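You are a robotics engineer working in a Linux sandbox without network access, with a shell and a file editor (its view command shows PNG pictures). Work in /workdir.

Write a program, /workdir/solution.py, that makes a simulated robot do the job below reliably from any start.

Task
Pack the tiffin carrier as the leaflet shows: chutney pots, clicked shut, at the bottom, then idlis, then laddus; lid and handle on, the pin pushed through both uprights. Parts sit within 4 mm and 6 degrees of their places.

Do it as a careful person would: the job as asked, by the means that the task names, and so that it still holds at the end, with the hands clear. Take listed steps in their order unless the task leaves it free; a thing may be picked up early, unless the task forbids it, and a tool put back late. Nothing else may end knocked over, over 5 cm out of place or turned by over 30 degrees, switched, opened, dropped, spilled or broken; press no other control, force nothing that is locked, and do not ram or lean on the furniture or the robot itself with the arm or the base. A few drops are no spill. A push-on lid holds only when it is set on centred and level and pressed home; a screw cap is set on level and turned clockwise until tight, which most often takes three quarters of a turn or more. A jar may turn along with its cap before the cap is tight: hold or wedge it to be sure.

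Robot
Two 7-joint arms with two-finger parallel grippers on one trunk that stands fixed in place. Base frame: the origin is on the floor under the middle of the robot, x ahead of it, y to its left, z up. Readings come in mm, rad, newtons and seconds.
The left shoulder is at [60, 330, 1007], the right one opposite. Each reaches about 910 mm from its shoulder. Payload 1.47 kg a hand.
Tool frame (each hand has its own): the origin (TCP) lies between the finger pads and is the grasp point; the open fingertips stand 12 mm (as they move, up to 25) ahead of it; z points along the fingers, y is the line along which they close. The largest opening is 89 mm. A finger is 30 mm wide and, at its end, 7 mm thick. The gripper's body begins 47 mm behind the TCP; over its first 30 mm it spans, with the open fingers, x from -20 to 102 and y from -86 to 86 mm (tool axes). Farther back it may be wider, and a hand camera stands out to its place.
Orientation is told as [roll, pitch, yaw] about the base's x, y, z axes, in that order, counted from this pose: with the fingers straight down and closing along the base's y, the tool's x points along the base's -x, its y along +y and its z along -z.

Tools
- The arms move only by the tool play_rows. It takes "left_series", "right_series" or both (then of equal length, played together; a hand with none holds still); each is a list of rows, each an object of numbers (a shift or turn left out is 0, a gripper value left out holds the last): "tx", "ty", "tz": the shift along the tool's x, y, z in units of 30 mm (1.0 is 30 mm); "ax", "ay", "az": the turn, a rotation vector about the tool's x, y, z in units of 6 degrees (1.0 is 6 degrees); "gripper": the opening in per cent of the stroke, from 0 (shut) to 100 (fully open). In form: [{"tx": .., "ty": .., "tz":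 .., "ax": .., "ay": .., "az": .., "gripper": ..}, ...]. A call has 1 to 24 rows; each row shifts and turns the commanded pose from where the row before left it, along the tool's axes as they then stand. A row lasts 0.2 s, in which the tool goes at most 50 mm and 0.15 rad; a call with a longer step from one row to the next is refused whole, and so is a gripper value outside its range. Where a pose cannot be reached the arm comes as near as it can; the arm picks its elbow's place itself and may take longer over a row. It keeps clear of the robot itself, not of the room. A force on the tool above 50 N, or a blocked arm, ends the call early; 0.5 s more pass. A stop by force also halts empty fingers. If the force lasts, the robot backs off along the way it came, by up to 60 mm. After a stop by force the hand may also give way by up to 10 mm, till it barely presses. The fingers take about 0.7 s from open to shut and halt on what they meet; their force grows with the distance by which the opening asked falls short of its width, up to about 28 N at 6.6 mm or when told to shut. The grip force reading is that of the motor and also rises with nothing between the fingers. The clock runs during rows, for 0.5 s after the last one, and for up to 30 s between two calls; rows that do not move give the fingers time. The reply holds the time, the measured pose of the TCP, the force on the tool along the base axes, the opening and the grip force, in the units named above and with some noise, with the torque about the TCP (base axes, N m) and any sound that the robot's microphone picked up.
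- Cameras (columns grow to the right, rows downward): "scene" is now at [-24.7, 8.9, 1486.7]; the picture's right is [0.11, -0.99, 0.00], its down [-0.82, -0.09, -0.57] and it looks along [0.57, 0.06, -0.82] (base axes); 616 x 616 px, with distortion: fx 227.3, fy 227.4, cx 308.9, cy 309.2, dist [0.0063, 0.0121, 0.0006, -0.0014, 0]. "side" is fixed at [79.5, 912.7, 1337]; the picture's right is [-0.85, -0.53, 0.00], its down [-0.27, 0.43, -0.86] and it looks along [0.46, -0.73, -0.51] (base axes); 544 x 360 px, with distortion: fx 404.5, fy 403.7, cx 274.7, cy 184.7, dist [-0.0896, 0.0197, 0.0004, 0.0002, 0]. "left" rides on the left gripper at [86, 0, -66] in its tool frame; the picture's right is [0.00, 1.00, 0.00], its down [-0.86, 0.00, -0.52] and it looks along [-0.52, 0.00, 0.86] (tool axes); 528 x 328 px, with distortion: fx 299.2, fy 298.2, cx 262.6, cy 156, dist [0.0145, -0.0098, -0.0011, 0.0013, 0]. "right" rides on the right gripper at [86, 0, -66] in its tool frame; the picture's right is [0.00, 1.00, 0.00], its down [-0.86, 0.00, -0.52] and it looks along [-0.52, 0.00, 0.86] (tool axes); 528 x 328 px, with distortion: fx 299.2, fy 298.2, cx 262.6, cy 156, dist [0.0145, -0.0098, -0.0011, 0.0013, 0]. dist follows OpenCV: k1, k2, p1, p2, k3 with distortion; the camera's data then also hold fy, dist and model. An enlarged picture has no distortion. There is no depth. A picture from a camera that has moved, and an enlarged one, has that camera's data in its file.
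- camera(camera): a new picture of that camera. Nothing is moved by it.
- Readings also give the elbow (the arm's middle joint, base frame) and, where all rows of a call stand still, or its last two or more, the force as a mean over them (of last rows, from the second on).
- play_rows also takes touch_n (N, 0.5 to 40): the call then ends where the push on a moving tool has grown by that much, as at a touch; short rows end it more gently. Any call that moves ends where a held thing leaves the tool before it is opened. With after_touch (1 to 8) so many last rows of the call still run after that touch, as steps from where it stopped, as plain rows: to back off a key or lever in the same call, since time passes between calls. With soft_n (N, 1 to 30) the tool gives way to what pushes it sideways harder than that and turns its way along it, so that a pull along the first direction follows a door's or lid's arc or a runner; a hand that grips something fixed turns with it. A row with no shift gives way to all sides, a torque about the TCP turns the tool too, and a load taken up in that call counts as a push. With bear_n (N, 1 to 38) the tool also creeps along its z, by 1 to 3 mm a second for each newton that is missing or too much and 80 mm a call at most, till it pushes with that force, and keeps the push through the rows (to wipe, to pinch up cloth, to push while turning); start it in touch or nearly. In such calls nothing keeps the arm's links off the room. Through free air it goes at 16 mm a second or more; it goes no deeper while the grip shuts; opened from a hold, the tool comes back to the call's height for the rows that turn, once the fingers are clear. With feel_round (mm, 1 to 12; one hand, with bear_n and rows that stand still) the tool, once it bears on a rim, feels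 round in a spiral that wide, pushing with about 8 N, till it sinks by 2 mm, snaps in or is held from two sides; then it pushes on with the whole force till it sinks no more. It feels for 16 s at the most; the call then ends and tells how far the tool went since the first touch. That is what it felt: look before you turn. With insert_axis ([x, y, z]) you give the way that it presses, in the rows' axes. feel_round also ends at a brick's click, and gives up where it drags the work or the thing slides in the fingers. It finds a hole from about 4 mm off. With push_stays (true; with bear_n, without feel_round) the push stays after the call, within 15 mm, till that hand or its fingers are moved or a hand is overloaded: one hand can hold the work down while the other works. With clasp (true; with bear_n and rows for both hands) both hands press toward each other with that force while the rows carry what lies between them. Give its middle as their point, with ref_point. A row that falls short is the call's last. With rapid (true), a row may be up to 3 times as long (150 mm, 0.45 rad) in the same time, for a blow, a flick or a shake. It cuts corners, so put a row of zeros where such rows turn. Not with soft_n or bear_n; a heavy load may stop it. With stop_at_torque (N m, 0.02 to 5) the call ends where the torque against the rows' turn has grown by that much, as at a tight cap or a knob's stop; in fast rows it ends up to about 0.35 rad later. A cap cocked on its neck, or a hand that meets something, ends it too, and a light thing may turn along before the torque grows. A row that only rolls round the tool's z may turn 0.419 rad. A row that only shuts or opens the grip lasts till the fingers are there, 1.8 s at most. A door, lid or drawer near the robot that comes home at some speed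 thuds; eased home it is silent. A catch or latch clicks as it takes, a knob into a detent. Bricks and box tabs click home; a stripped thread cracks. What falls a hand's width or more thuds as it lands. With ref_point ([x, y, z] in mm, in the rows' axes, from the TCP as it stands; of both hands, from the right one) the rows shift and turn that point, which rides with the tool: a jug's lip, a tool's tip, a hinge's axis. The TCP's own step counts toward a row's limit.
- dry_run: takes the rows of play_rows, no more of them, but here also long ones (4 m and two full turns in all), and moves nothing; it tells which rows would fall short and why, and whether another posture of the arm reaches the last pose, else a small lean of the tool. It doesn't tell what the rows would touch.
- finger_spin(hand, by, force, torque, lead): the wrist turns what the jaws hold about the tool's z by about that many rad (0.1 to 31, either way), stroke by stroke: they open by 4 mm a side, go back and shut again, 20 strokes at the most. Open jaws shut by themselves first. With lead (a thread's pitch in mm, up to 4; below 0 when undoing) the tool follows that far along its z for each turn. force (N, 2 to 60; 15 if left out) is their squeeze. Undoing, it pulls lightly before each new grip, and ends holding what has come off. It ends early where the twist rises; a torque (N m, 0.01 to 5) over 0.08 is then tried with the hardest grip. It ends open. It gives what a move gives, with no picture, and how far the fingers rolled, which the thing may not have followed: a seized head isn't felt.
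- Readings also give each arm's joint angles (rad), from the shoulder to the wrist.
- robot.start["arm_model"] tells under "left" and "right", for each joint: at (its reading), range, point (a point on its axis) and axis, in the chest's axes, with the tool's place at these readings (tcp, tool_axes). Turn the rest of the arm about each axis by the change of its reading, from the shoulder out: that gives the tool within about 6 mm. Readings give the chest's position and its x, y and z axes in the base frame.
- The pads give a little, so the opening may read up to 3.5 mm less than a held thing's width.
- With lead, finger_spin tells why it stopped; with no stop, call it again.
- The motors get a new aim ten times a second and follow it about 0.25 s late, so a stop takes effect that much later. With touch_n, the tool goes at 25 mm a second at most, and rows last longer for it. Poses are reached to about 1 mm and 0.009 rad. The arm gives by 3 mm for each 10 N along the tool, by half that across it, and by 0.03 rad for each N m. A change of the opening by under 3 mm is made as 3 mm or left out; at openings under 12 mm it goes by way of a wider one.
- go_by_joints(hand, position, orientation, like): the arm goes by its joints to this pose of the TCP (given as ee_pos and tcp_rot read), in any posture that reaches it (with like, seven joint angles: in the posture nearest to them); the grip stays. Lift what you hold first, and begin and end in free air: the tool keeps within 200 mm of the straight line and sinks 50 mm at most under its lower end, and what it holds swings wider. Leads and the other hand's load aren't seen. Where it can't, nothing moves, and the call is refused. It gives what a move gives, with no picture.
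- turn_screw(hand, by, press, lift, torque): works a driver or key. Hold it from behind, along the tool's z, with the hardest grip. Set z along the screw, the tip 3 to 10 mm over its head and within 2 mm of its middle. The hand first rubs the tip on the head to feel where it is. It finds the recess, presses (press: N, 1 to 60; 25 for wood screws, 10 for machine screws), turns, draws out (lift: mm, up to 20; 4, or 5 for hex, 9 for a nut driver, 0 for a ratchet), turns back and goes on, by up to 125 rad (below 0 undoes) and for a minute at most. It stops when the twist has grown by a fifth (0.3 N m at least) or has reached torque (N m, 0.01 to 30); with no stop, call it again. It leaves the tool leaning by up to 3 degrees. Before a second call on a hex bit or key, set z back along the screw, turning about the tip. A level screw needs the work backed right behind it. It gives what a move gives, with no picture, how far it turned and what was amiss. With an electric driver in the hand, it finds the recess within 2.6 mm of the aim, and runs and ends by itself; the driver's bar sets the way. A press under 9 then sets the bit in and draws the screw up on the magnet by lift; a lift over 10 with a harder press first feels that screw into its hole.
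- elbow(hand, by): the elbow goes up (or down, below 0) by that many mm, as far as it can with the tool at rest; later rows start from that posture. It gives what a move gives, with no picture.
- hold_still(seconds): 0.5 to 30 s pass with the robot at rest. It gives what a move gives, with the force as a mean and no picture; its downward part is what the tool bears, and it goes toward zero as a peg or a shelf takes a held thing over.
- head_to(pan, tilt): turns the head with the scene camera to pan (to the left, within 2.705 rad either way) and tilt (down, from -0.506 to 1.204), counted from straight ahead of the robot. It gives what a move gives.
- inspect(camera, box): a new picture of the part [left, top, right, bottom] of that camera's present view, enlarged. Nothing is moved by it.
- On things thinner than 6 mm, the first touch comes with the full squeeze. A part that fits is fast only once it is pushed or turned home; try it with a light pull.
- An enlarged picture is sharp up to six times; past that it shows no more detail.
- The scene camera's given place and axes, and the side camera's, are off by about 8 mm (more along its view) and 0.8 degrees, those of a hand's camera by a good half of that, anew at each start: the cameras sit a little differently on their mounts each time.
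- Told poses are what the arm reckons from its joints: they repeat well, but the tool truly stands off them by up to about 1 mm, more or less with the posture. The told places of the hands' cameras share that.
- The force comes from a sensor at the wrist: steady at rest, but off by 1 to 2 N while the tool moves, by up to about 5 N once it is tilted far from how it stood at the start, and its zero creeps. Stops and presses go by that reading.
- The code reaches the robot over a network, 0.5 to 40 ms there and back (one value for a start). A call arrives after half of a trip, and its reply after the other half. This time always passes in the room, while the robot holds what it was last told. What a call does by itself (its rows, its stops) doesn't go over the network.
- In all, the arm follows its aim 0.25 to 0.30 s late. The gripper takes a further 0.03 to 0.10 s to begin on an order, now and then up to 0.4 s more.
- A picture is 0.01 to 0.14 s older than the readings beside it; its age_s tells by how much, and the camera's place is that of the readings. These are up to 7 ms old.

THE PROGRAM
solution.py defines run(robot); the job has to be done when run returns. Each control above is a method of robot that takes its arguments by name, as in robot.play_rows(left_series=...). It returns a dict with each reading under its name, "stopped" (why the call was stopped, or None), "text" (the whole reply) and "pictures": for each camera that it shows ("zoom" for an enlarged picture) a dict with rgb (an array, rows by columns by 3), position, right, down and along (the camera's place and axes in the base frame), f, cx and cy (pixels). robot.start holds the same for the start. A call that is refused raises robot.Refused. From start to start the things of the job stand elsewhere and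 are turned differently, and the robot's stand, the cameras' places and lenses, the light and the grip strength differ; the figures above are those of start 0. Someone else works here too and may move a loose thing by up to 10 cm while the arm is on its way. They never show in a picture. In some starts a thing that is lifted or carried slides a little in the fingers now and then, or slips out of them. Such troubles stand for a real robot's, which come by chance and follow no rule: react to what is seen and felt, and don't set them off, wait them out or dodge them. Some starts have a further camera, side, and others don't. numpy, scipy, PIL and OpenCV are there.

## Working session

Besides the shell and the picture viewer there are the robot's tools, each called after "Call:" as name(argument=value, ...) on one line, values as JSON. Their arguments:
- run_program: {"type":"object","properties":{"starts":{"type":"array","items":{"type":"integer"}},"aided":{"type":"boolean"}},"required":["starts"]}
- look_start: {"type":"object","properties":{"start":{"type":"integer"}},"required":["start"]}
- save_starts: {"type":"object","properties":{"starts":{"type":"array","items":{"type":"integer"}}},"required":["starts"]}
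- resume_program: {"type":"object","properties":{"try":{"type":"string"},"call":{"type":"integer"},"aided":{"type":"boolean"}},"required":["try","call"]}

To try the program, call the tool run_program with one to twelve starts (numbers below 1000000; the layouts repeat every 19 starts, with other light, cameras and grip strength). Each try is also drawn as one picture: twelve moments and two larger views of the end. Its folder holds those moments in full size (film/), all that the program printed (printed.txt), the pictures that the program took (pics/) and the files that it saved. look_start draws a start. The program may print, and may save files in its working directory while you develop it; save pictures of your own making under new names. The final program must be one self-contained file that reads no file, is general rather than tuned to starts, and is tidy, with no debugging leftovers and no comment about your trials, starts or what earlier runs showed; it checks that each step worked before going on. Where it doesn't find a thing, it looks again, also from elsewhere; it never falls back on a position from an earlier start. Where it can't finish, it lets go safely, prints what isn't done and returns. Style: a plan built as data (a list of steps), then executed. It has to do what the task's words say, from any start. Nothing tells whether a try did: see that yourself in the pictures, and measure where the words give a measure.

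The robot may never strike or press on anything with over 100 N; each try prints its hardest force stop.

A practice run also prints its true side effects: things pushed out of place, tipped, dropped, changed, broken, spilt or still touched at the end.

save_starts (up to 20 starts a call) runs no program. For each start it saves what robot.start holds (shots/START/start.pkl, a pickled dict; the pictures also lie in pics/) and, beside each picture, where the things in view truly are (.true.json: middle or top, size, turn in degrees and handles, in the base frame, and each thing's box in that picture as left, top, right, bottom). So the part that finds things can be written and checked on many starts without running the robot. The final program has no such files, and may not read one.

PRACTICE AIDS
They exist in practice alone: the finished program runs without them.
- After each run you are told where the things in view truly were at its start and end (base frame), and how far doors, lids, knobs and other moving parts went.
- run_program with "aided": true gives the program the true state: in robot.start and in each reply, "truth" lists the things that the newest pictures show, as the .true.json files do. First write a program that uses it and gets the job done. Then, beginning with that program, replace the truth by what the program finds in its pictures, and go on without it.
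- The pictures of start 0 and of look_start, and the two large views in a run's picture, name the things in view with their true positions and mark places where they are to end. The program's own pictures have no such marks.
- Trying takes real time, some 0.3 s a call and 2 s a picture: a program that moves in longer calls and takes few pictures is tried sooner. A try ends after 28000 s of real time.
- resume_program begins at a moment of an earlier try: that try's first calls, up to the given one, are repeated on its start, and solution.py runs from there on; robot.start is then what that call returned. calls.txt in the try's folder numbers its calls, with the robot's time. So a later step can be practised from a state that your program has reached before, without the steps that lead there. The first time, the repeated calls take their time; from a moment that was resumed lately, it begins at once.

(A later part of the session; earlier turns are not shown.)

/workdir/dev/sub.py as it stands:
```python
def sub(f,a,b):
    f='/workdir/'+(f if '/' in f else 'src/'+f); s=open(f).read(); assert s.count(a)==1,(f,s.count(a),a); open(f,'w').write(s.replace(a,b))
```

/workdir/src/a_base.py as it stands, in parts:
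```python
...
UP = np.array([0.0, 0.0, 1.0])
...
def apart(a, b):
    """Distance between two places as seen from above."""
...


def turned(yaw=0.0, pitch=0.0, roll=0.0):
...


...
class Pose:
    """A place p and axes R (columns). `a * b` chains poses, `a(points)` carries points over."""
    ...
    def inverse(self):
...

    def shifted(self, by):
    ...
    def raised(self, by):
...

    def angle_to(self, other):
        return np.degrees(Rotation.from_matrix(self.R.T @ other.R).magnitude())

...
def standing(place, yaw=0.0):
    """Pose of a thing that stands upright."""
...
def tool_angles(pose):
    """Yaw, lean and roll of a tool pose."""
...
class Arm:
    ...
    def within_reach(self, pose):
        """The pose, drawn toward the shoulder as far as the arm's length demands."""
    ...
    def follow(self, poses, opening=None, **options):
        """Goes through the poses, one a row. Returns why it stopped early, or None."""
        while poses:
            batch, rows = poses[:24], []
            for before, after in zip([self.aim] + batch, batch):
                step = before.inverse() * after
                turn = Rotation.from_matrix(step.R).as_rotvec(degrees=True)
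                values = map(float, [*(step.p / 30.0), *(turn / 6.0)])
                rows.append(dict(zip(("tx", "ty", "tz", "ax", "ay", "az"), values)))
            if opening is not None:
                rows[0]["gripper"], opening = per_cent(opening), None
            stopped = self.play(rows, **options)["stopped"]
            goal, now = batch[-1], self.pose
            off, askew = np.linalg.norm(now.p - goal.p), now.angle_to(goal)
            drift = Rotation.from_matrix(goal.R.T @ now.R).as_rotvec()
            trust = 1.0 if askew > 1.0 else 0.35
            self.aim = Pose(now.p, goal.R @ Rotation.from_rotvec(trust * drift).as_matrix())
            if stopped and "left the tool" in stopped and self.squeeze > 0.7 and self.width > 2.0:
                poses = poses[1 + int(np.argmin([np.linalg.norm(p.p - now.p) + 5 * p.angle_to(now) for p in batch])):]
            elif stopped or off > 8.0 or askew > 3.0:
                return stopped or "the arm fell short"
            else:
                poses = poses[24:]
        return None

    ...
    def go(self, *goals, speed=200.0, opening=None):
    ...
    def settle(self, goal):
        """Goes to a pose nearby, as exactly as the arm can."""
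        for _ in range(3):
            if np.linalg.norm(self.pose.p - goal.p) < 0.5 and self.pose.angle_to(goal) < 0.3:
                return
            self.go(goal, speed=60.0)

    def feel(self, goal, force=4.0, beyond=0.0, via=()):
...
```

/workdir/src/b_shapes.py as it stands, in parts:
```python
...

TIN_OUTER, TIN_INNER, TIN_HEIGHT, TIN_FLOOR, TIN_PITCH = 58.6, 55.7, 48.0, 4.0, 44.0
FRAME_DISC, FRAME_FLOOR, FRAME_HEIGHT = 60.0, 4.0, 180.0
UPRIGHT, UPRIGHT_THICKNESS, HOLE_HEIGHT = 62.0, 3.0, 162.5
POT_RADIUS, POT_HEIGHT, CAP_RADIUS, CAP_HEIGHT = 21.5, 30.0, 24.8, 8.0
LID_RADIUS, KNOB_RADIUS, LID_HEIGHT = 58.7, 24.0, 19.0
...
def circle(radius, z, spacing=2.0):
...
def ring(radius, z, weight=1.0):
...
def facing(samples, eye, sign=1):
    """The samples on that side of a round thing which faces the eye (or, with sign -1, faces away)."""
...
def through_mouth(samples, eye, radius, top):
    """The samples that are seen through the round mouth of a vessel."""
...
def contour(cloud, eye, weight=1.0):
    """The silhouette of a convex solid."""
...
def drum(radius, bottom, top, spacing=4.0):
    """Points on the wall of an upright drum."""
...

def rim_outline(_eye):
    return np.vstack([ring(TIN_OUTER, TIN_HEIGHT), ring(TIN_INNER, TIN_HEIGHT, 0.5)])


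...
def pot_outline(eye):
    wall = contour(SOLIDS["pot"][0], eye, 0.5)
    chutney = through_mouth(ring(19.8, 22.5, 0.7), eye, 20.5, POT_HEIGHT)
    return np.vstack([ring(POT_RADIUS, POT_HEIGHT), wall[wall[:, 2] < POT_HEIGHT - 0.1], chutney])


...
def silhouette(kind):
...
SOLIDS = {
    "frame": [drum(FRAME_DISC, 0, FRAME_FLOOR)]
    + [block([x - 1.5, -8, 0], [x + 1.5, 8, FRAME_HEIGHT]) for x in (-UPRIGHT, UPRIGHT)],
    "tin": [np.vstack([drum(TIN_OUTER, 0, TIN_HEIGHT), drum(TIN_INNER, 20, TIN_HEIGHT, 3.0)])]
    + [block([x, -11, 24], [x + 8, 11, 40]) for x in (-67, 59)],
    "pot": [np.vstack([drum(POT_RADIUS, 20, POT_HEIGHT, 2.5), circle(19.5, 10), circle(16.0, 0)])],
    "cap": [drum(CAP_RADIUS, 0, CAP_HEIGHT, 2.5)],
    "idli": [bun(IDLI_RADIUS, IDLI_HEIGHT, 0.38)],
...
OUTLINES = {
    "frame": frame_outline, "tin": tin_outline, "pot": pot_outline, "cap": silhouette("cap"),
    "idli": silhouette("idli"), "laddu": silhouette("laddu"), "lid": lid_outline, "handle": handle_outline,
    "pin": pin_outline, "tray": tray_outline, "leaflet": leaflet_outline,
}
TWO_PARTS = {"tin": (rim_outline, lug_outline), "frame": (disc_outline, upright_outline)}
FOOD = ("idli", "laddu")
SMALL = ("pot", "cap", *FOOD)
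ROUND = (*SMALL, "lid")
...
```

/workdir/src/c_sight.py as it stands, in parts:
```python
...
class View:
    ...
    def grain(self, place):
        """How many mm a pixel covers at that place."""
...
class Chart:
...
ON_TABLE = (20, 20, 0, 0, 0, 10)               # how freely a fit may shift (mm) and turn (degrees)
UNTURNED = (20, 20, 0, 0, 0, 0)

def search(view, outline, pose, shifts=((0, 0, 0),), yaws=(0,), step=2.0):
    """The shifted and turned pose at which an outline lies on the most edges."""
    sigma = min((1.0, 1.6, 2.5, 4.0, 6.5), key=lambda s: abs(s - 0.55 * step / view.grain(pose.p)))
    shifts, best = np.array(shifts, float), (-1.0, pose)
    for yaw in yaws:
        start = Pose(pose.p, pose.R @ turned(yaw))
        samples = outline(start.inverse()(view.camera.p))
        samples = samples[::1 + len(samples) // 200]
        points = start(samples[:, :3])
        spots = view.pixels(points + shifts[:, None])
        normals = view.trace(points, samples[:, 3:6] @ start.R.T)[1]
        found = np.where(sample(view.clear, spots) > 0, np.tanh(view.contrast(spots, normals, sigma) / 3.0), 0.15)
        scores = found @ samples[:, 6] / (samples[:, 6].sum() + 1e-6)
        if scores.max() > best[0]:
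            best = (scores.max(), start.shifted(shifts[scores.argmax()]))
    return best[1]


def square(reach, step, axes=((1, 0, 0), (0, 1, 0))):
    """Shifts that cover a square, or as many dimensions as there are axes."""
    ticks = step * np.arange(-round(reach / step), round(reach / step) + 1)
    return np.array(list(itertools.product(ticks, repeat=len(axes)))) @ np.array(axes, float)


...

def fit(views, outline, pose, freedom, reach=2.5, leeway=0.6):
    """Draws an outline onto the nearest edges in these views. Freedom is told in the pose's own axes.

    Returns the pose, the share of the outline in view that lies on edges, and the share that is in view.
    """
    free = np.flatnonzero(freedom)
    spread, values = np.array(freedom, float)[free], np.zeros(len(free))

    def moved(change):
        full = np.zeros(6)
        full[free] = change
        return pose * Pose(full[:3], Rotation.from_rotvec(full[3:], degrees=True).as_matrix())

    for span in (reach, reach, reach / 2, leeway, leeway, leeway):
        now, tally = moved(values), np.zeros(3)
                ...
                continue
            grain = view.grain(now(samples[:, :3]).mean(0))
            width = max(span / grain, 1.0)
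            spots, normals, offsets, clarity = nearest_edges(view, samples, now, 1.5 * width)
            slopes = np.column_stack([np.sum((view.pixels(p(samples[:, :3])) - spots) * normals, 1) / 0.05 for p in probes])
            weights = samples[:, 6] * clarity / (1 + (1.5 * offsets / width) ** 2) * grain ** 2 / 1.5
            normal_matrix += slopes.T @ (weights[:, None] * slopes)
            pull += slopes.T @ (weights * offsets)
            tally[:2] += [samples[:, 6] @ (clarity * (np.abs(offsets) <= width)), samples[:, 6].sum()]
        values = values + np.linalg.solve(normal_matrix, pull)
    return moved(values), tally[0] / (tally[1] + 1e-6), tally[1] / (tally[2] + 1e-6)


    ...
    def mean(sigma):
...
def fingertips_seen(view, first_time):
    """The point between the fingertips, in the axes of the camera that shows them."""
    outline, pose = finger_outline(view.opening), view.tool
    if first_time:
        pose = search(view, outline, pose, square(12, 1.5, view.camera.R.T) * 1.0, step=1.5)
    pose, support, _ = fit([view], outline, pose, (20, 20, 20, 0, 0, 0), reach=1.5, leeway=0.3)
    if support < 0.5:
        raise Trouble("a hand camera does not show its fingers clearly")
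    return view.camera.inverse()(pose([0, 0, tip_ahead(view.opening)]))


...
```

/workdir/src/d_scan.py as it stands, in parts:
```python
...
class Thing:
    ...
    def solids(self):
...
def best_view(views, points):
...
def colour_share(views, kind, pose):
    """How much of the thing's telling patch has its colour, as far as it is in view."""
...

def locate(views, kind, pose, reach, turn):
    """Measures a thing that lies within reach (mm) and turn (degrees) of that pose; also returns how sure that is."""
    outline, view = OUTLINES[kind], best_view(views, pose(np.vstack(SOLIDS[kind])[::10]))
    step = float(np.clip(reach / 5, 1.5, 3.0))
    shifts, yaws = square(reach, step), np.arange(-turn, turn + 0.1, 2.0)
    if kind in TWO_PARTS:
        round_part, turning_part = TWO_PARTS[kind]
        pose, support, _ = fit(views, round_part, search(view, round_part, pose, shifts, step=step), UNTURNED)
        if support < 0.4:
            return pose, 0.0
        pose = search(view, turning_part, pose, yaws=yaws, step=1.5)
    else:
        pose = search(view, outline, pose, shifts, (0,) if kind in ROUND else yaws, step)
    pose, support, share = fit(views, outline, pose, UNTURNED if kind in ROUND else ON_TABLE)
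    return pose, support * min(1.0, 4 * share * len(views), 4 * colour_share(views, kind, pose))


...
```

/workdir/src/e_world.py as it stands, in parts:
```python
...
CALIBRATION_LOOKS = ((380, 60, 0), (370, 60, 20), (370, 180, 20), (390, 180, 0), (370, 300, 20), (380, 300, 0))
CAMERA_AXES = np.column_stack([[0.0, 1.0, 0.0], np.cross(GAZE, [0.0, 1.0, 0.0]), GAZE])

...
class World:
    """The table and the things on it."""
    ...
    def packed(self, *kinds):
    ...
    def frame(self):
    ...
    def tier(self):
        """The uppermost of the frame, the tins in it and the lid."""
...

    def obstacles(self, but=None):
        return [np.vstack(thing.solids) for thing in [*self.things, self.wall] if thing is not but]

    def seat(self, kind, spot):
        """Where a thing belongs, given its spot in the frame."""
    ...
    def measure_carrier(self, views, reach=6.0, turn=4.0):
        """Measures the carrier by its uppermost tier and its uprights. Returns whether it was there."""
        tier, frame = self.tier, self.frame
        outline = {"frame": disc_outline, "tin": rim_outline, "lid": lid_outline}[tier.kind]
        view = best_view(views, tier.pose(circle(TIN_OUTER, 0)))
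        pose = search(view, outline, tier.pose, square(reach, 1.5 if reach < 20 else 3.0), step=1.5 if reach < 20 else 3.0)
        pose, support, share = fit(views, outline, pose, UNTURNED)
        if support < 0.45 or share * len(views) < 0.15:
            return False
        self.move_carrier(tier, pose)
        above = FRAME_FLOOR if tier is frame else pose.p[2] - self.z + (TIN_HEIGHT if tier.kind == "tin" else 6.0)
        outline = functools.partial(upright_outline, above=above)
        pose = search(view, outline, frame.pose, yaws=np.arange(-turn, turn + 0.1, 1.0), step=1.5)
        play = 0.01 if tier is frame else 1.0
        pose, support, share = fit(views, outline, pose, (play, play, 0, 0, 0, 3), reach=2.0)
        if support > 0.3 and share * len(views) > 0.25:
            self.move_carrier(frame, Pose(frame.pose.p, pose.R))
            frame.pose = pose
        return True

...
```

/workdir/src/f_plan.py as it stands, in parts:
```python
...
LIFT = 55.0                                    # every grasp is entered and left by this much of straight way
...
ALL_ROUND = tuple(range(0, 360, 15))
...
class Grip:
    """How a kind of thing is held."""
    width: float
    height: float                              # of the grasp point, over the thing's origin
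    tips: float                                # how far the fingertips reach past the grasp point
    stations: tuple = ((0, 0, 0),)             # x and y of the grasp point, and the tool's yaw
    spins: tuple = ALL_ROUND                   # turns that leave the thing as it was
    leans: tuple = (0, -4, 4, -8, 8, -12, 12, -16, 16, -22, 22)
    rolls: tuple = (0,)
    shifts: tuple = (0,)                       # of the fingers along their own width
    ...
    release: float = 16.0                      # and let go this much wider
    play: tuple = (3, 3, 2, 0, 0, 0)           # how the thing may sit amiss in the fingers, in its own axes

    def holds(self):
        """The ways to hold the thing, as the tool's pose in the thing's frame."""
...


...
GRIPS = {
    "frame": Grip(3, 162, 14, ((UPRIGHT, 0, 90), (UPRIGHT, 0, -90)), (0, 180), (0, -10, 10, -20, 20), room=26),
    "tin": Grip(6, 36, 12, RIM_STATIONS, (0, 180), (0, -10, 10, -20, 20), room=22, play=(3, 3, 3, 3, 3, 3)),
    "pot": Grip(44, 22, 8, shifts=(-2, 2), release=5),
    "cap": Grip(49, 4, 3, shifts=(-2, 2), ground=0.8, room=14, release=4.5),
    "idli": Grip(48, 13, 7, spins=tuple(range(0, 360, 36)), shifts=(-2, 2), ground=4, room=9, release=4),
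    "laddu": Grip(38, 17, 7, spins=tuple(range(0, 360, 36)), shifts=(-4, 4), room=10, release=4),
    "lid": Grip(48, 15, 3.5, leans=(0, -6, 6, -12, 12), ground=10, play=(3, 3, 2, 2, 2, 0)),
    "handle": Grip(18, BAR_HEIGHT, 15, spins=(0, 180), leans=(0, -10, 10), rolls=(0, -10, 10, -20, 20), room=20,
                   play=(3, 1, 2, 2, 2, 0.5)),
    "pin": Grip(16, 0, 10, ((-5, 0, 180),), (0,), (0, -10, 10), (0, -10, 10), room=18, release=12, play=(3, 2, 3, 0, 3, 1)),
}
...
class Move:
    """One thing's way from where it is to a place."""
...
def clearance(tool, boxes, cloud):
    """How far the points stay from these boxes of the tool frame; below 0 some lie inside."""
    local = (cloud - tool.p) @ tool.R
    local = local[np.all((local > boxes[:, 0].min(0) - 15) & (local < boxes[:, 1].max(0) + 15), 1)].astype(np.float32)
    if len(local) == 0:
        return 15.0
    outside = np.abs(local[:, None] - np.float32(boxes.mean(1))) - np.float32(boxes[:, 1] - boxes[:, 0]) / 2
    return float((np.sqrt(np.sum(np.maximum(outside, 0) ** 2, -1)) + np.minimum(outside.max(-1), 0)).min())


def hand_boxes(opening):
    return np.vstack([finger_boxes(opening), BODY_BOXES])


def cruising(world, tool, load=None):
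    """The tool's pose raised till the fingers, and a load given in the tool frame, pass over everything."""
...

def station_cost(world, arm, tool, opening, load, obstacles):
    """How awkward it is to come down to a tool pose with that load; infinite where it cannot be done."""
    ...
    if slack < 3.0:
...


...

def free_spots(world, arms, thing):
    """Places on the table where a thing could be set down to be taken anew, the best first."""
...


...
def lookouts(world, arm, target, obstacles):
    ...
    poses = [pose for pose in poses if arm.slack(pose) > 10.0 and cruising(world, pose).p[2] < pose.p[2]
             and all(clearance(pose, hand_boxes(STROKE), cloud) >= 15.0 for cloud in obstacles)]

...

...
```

View /tmp/a.png

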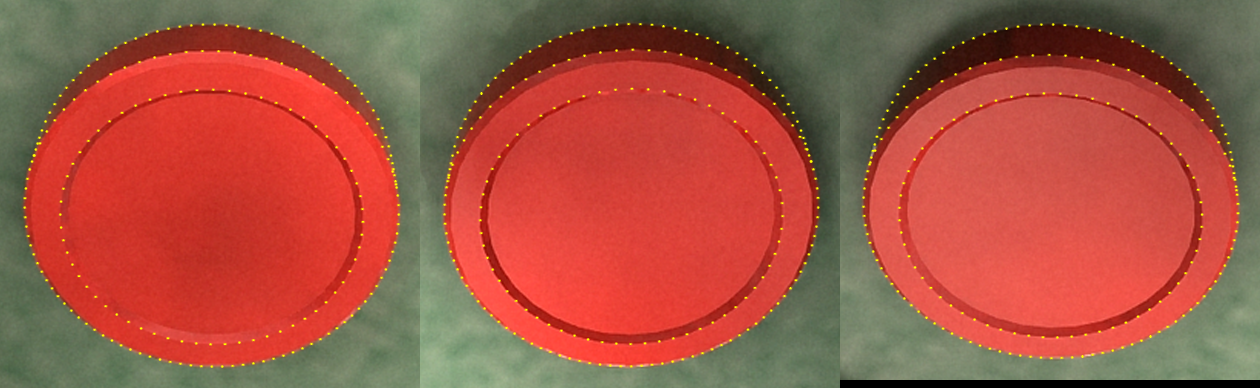

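```bash
cd /workdir; python3 - <<'E'
exec(open('dev/sub.py').read())
# ---- arm
sub('a_base.py','''            drift = Rotation.from_matrix(goal.R.T @ now.R).as_rotvec()
            trust = 1.0 if askew > 1.0 else 0.35
            self.aim = Pose(now.p, goal.R @ Rotation.from_rotvec(trust * drift).as_matrix())
''','''            self.aim = now if stopped or off > 2.0 or askew > 1.0 else goal.toward(now, 0.3)
''')
sub('a_base.py','''    def angle_to(self, other):
''','''    def toward(self, other, share):
        turn = Rotation.from_matrix(self.R.T @ other.R).as_rotvec()
        return Pose(self.p + share * (other.p - self.p), self.R @ Rotation.from_rotvec(share * turn).as_matrix())

    def angle_to(self, other):
''')
sub('a_base.py','''        for _ in range(3):
            if np.linalg.norm(self.pose.p - goal.p) < 0.5 and self.pose.angle_to(goal) < 0.3:
                return
            self.go(goal, speed=60.0)
''','''        for _ in range(2):
            if np.linalg.norm(self.aim.p - goal.p) > 0.6 or self.aim.angle_to(goal) > 0.3:
                self.go(goal, speed=60.0)
''')
# ---- shapes
sub('b_shapes.py','TIN_OUTER, TIN_INNER, TIN_HEIGHT, TIN_FLOOR, TIN_PITCH = 58.6,','TIN_OUTER, TIN_INNER, TIN_HEIGHT, TIN_FLOOR, TIN_PITCH = 58.5,')
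sub('b_shapes.py','= 21.5, 30.0, 24.8, 8.0','= 22.0, 30.0, 24.85, 9.0')
sub('b_shapes.py','''def rim_outline(_eye):
    return np.vstack([ring(TIN_OUTER, TIN_HEIGHT), ring(TIN_INNER, TIN_HEIGHT, 0.5)])
''','''def rim_outline(eye):
    return np.vstack([ring(TIN_OUTER, TIN_HEIGHT), facing(ring(TIN_INNER, TIN_HEIGHT, 0.7), eye),
                      facing(ring(TIN_INNER, TIN_HEIGHT - 0.7, 0.7), eye, -1)])
''')
sub('b_shapes.py','''    wall = contour(SOLIDS["pot"][0], eye, 0.5)
    chutney = through_mouth(ring(19.8, 22.5, 0.7), eye, 20.5, POT_HEIGHT)
    return np.vstack([ring(POT_RADIUS, POT_HEIGHT), wall[wall[:, 2] < POT_HEIGHT - 0.1], chutney])
''','''    wall = contour(SOLIDS["pot"][0], eye)
    wall[wall[:, 2] < POT_HEIGHT - 0.1, 6] *= 0.5
    chutney = through_mouth(ring(19.7, 24.5, 0.7), eye, POT_RADIUS - 1.0, POT_HEIGHT)
    return np.vstack([wall, facing(ring(POT_RADIUS - 1.0, POT_HEIGHT), eye), chutney])


def cap_outline(eye):
    return np.vstack([contour(SOLIDS["cap"][0], eye), facing(ring(CAP_RADIUS, CAP_HEIGHT - 1.0, 0.3), eye),
                      ring(20.0, CAP_HEIGHT, 0.4)])
''')
sub('b_shapes.py','''[np.vstack([drum(POT_RADIUS, 20, POT_HEIGHT, 2.5), circle(19.5, 10), circle(16.0, 0)])]''','''[np.vstack([drum(POT_RADIUS, 25, POT_HEIGHT, 2.0), drum(20.8, 0, 20)])]''')
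sub('b_shapes.py','[drum(CAP_RADIUS, 0, CAP_HEIGHT, 2.5)]','[drum(CAP_RADIUS, 0, CAP_HEIGHT - 1.0, 2.0)]')
sub('b_shapes.py','"cap": silhouette("cap")','"cap": cap_outline')
# ---- sight
sub('c_sight.py','''def search(view, outline, pose, shifts=((0, 0, 0),), yaws=(0,), step=2.0):
    """The shifted and turned pose at which an outline lies on the most edges."""
    sigma = min((1.0, 1.6, 2.5, 4.0, 6.5), key=lambda s: abs(s - 0.55 * step / view.grain(pose.p)))
    shifts, best = np.array(shifts, float), (-1.0, pose)
    for yaw in yaws:
        start = Pose(pose.p, pose.R @ turned(yaw))
''','''def search(view, outline, poses, shifts=((0, 0, 0),), step=1.5):
    """Of these poses, each shifted in all these ways, the one at which an outline lies on the most edges."""
    sigma = min((1.0, 1.6, 2.5, 4.0, 6.5), key=lambda s: abs(s - 0.55 * step / view.grain(poses[0].p)))
    shifts, best = np.array(shifts, float), (-1.0, poses[0])
    for start in poses:
''')
sub('c_sight.py','''def square(reach''','''def spun(pose, turn, step=2.0):
    """The pose turned about its own z, by up to that much either way."""
    return [Pose(pose.p, pose.R @ turned(yaw)) for yaw in step * np.arange(-(turn // step), turn // step + 1)]


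def square(reach''')
sub('c_sight.py','''def fit(views, outline, pose, freedom, reach=2.5, leeway=0.6):
    """Draws an outline onto the nearest edges in these views. Freedom is told in the pose's own axes.
''','''def fit(views, outline, pose, freedom, reach=2.5, leeway=0.6, pivot=None):
    """Draws an outline onto the nearest edges in these views. Freedom is told in the axes of the pivot, or the pose.
''')
sub('c_sight.py','''        return pose * Pose(full[:3], Rotation.from_rotvec(full[3:], degrees=True).as_matrix())
''','''        return pivot * Pose(full[:3], Rotation.from_rotvec(full[3:], degrees=True).as_matrix()) * from_pivot
''')
sub('c_sight.py','''    free = np.flatnonzero(freedom)
''','''    free, pivot = np.flatnonzero(freedom), pivot or pose
    from_pivot = pivot.inverse() * pose
''')
sub('c_sight.py','(np.abs(offsets) <= width))','(np.abs(offsets) <= max(width, 1.4)))')
sub('c_sight.py','search(view, outline, pose, square(12, 1.5, view.camera.R.T) * 1.0, step=1.5)','search(view, outline, [pose], square(12, 1.5, view.camera.R.T))')
sub('d_scan.py','''    shifts, yaws = square(reach, step), np.arange(-turn, turn + 0.1, 2.0)
    if kind in TWO_PARTS:
        round_part, turning_part = TWO_PARTS[kind]
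        pose, support, _ = fit(views, round_part, search(view, round_part, pose, shifts, step=step), UNTURNED)
        if support < 0.4:
            return pose, 0.0
        pose = search(view, turning_part, pose, yaws=yaws, step=1.5)
    else:
        pose = search(view, outline, pose, shifts, (0,) if kind in ROUND else yaws, step)
    pose, support, share = fit(views, outline, pose, UNTURNED if kind in ROUND else ON_TABLE)
    return pose, support * min(1.0, 4 * share * len(views), 4 * colour_share(views, kind, pose))
''','''    if kind in ROUND:
        pose, support, share = centre(views, outline, pose, reach)
    elif kind in TWO_PARTS:
        pose, support, _ = centre(views, TWO_PARTS[kind][0], pose, reach)
        if support < 0.4:
            return pose, 0.0
        pose, support, share = fit(views, outline, search(view, TWO_PARTS[kind][1], spun(pose, turn)), ON_TABLE, 1.5)
    else:
        pose, support, share = fit(views, outline, search(view, outline, spun(pose, turn), square(reach, step), step), ON_TABLE)
    return pose, support * min(1.0, 4 * share * len(views), 4 * colour_share(views, kind, pose))


def in_fingers(view, kind, pose, pivot):
    """Measures a held thing, which may have slid or have turned about the pivot's y; also returns how sure that is."""
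    outline, freedom = OUTLINES[kind], np.array([3, 1, 3, 1, 8, 1]) * (1, 1, 1, kind == "tin", kind not in FOOD, kind not in ROUND)
    pitches = [pivot * Pose([0, 0, 0], turned(pitch=pitch)) * pivot.inverse() * pose for pitch in range(-24, 25, 4)]
    far = search(view, outline, [pose] if kind in FOOD else pitches, square(9.0, 1.5, [pivot.R[:, 0], UP]))
    level, near, far = (fit([view], outline, start, free, 1.5, 0.4, pivot)
                        for start, free in ((pose, freedom * (1, 1, 1, 1, 0, 1)), (pose, freedom), (far, freedom)))
    _, pose, support = max(((support + favour, found, support) for (found, support, _), favour
                            in ((level, 0.12), (near, 0.05), (far, 0.0))), key=lambda entry: entry[0])
    return pose, support * min(1.0, 4 * colour_share([view], kind, pose))
''')
sub('d_scan.py','''def locate(views''','''def centre(views, outline, pose, reach):
    """Fits a round outline that lies within reach of that pose, at its height."""
    view, step = best_view(views, pose(outline(1e4 * UP)[:, :3])), float(np.clip(reach / 5, 1.5, 3.0))
    pose = search(view, outline, [pose], square(reach, step), step)
    pose = search(view, outline, [pose], square(step, step / 3), step / 3)
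    return fit(views, outline, pose, UNTURNED, step / 1.5)


def locate(views''')
sub('e_world.py','''        view = best_view(views, tier.pose(circle(TIN_OUTER, 0)))
        pose = search(view, outline, tier.pose, square(reach, 1.5 if reach < 20 else 3.0), step=1.5 if reach < 20 else 3.0)
        pose, support, share = fit(views, outline, pose, UNTURNED)
        if support < 0.45 or''','''        pose, support, share = centre(views, outline, tier.pose, reach)
        if support < 0.4 or''')
sub('e_world.py','''search(view, outline, frame.pose, yaws=np.arange(-turn, turn + 0.1, 1.0), step=1.5)''','''search(best_view(views, frame.solids[1]), outline, spun(frame.pose, turn, 1.0))''')
# ---- planner
s=open('src/f_plan.py').read()
a=s.index('def station_cost'); b=s.index('def free_spots')
s=s[:a]+'''def crowding(tool, boxes, obstacles):
    """How tight it is for the hand among the obstacles; infinite where it comes within the margin of one."""
    cost = 0.0
    for cloud, margin in obstacles:
        gap = clearance(tool, boxes, cloud) - margin
        if gap < 0.0:
            return np.inf
        cost += max(0.0, 8.0 / (gap + 1.5) - 0.5)
    return cost


def straining(world, arm, tool, load, obstacles):
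    """How hard it is for an arm to come down to a tool pose with that load; infinite where it cannot."""
    slack = min(arm.slack(tool), arm.slack(tool.raised(LIFT)))
    if slack < 3.0:
        return np.inf
    high, cost = cruising(world, tool, load), 40.0 / (slack + 5.0)
    inward = arm.within_reach(high).p - high.p
    if not inward.any():
        return cost
    boxes = np.vstack([hand_boxes(60.0), [[load.min(0), load.max(0)]]])
    return cost + 0.02 * np.linalg.norm(inward) + crowding(tool.raised(LIFT + 10).shifted(inward), boxes, obstacles)


def plan_move(world, arms, thing, place, spins=None):
    """The least awkward way to bring a thing to a place in one grasp, or None."""
    def cheapest(pose, turns, opening, obstacles, budget):
        """For each arm, the cost and the turn of the best way to hold the thing at that pose."""
        choice, boxes = {arm: (budget[arm], None) for arm in arms if budget[arm] > 0}, hand_boxes(opening)
        for turn in (standing([0, 0, 0], angle) for angle in turns if choice):
            tool = pose * turn * hold
            tight = crowding(tool, boxes, obstacles)
            for arm in (arm for arm in choice if tight < choice[arm][0]):
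                cost = tight + straining(world, arm, tool, load, obstacles)
                choice[arm] = (cost, turn) if cost < choice[arm][0] else choice[arm]
        return {arm: found for arm, found in choice.items() if found[1]}

    grip, best = GRIPS[thing.kind], None
    at_pick, at_place = world.obstacles(thing.pose.p, thing), world.obstacles(place.p, thing)
    spins = spins or (ALL_ROUND if thing.kind in ROUND else grip.spins)
    arms = [arm for arm in arms if max(apart(pose.p, arm.shoulder) for pose in (thing.pose, place)) < 860.0]
    for hold in grip.holds():
        load, ceiling = hold.inverse()(np.vstack(SOLIDS[thing.kind])[::5]), best.cost if best else 1e3
        base = {arm: 0.08 * hold.tilt + 0.01 * max(0.0, apart(thing.pose.p, arm.shoulder) - 500.0) for arm in arms}
        placing = cheapest(place, spins, grip.width + grip.release, at_place, {arm: ceiling - base[arm] for arm in arms})
        budget = {arm: ceiling - base[arm] - placing[arm][0] if arm in placing else 0.0 for arm in arms}
        for arm, (picking, at) in cheapest(thing.pose, grip.spins, grip.width + grip.room, at_pick, budget).items():
            cost = base[arm] + placing[arm][0] + picking
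            if best is None or cost < best.cost:
                best = Move(arm, thing, at * hold, placing[arm][1] * at.inverse(), cost)
    return best


'''+s[b:]
s=s.replace('''    local = (cloud - tool.p) @ tool.R
    local = local[np.all((local > boxes[:, 0].min(0) - 15) & (local < boxes[:, 1].max(0) + 15), 1)].astype(np.float32)
    if len(local) == 0:
        return 15.0
    outside = np.abs(local[:, None] - np.float32(boxes.mean(1))) - np.float32(boxes[:, 1] - boxes[:, 0]) / 2
    return float((np.sqrt(np.sum(np.maximum(outside, 0) ** 2, -1)) + np.minimum(outside.max(-1), 0)).min())
''','''    local = np.float32(tool.R.T @ (cloud - tool.p).T)
    local = local[:, np.all((local.T > boxes[:, 0].min(0) - 20) & (local.T < boxes[:, 1].max(0) + 20), 1)]
    if local.size == 0:
        return 20.0
    middles, halves = np.float32(boxes.mean(1)).T, np.float32(boxes[:, 1] - boxes[:, 0]).T / 2
    outside = np.abs(local[:, None] - middles[..., None]) - halves[..., None]
    deepest = float(outside.max(0).min())
    return deepest if deepest < 0 else float(np.sqrt(np.sum(np.maximum(outside, 0) ** 2, 0).min()))
''')
s=s.replace('''def hand_boxes(opening):''','''@functools.lru_cache(maxsize=32)
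def hand_boxes(opening):''')
s=s.replace('''    play: tuple = (3, 3, 2, 0, 0, 0)           # how the thing may sit amiss in the fingers, in its own axes
''','')
s=s.replace(', play=(3, 3, 3, 3, 3, 3)','').replace(', play=(3, 3, 2, 2, 2, 0)','').replace(''',
                   play=(3, 1, 2, 2, 2, 0.5)''','').replace(', play=(3, 2, 3, 0, 3, 1)','')
s=s.replace('"cap": Grip(49, 4, 3, shifts=(-2, 2)','"cap": Grip(49.5, 4, 3, shifts=(-3, 3)').replace('"pot": Grip(44, 22, 8, shifts=(-2, 2)','"pot": Grip(44, 22, 8, shifts=(-3, 3)').replace('shifts=(-2, 2), ground=4','shifts=(-2.5, 2.5), ground=4')
s=s.replace('>= 15.0 for cloud in obstacles)]','>= 15.0 for cloud in obstacles)]')
open('src/f_plan.py','w').write(s)
sub('e_world.py','''    def obstacles(self, but=None):
        return [np.vstack(thing.solids) for thing in [*self.things, self.wall] if thing is not but]
''','''    def obstacles(self, place, but=None):
        """The things round a place, the nearest first: the points of each, and the margin to keep from them."""
        found = []
        for thing in (thing for thing in [*self.things, self.wall] if thing is not but):
            cloud = np.vstack(thing.solids)
            cloud = cloud[np.linalg.norm((cloud - place)[:, :2], axis=1) < 100.0 + 1.2 * (cloud[:, 2] - place[2])]
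            if len(cloud):
                found.append((cloud, MARGINS.get(thing.kind, -0.5)))
        return sorted(found, key=lambda entry: np.linalg.norm(entry[0] - place - 40.0 * UP, axis=1).min())
''')
sub('e_world.py','''CAMERA_AXES =''','''MARGINS = {"frame": 2.5, "leaflet": 8.0, "wall": 8.0}
CAMERA_AXES =''')
E
cat > /tmp/g1.py <<'E'
exec(open('/workdir/dev/off.py').read())
w=World(np.array([[300,-600,740.],[1000,-600,740],[1000,600,740],[300,600,740]])); w.things=[Thing('frame',standing([600,0,740],-90),True)]
for step in PLAN[2:18]:
    if not step.kind: continue
    place=w.seat(step.kind,step.spot); g=GRIPS[step.kind]
    if step.kind!='tin':
        rows=[]; t0=time.time(); O=w.obstacles(place.p)
        for h in g.holds():
            for a in ALL_ROUND:
                tool=place*standing([0,0,0],a)*h; c=crowding(tool,hand_boxes(g.width+g.release),O)
                if c<1e3: rows.append((c+.08*h.tilt,a,tool_angles(h)[1],h.inverse().p[0],[min([clearance(tool,hand_boxes(g.width+g.release),np.vstack(t.solids)) for t in w.packed(*k)],default=20) for k in (['tin'],['frame'],SMALL)]))
        rows.sort(key=lambda r:r[0]); print(step.name,len(rows),'%.1fs'%(time.time()-t0),' | '.join(f'{c:.1f} a{a} l{l:.0f} s{s:.0f} {np.array(gp)}' for c,a,l,s,gp in rows[:3]))
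    w.things.append(Thing(step.kind,place,True))
E
python3 /tmp/g1.py
```

```text
pack pot 1 10 1.6s 1.6 a180 l0 s3 [ 3.2  8.5 20. ] | 1.6 a0 l0 s-3 [ 3.2  8.5 20. ] | 2.2 a0 l-4 s-1 [ 3.1  7.3 20. ]
pack pot 2 2 1.7s 6.2 a0 l-12 s2 [2.7 4.1 1.2] | 6.2 a180 l12 s-2 [2.7 4.1 1.2]
pack pot 3 2 1.7s 8.3 a0 l-12 s2 [2.7 4.1 1.2] | 8.3 a180 l12 s-2 [2.7 4.1 1.2]
click on cap 1 10 1.4s 4.8 a180 l0 s3 [1.8 8.5 3.5] | 4.8 a0 l0 s-3 [1.8 8.5 3.5] | 5.3 a0 l-4 s-3 [1.9 7.  3.4]
click on cap 2 3 1.3s 9.8 a0 l-12 s-2 [ 1.9  6.2 -0. ] | 9.8 a180 l12 s2 [ 1.9  6.2 -0. ] | 11.6 a0 l-8 s-2 [1.6 3.1 0.1]
click on cap 3 3 1.6s 13.3 a0 l-12 s-2 [ 1.9  6.2 -0. ] | 13.3 a180 l12 s2 [ 1.9  6.2 -0. ] | 14.8 a0 l-8 s-2 [1.6 3.1 0.1]
pack idli 1 6 1.7s 3.4 a0 l-4 s-2 [ 1.2  7.5 16.9] | 3.4 a180 l4 s2 [ 1.2  7.5 16.9] | 3.4 a180 l0 s2 [ 0.6  8.5 17.6]
pack idli 2 5 1.6s 5.2 a0 l-12 s0 [2.3 7.1 1.4] | 5.3 a180 l12 s-0 [2.3 6.5 1.4] | 5.9 a0 l-8 s-1 [1.7 4.9 1.5]
pack idli 3 5 1.6s 7.0 a0 l-12 s0 [2.3 7.1 1.4] | 7.2 a180 l12 s-0 [2.3 6.5 1.4] | 7.7 a0 l-8 s-1 [1.7 4.9 1.5]
pack laddu 1 54 2.5s 1.5 a0 l0 s4 [ 3.9  8.5 20. ] | 1.5 a180 l0 s-4 [ 3.9  8.5 20. ] | 1.5 a180 l0 s4 [ 6.6  6.  20. ]
pack laddu 2 25 1.3s 3.1 a15 l-12 s-0 [6.5 8.3 3. ] | 3.3 a0 l-12 s8 [3.7 8.3 4.1] | 3.3 a0 l-8 s6 [3.5 6.3 4.6]
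pack laddu 3 8 1.0s 4.0 a0 l-8 s6 [3.5 6.3 4.6] | 4.1 a0 l-12 s8 [3.7 8.3 4.1] | 4.3 a180 l12 s-8 [3.7 7.1 4.1]
```

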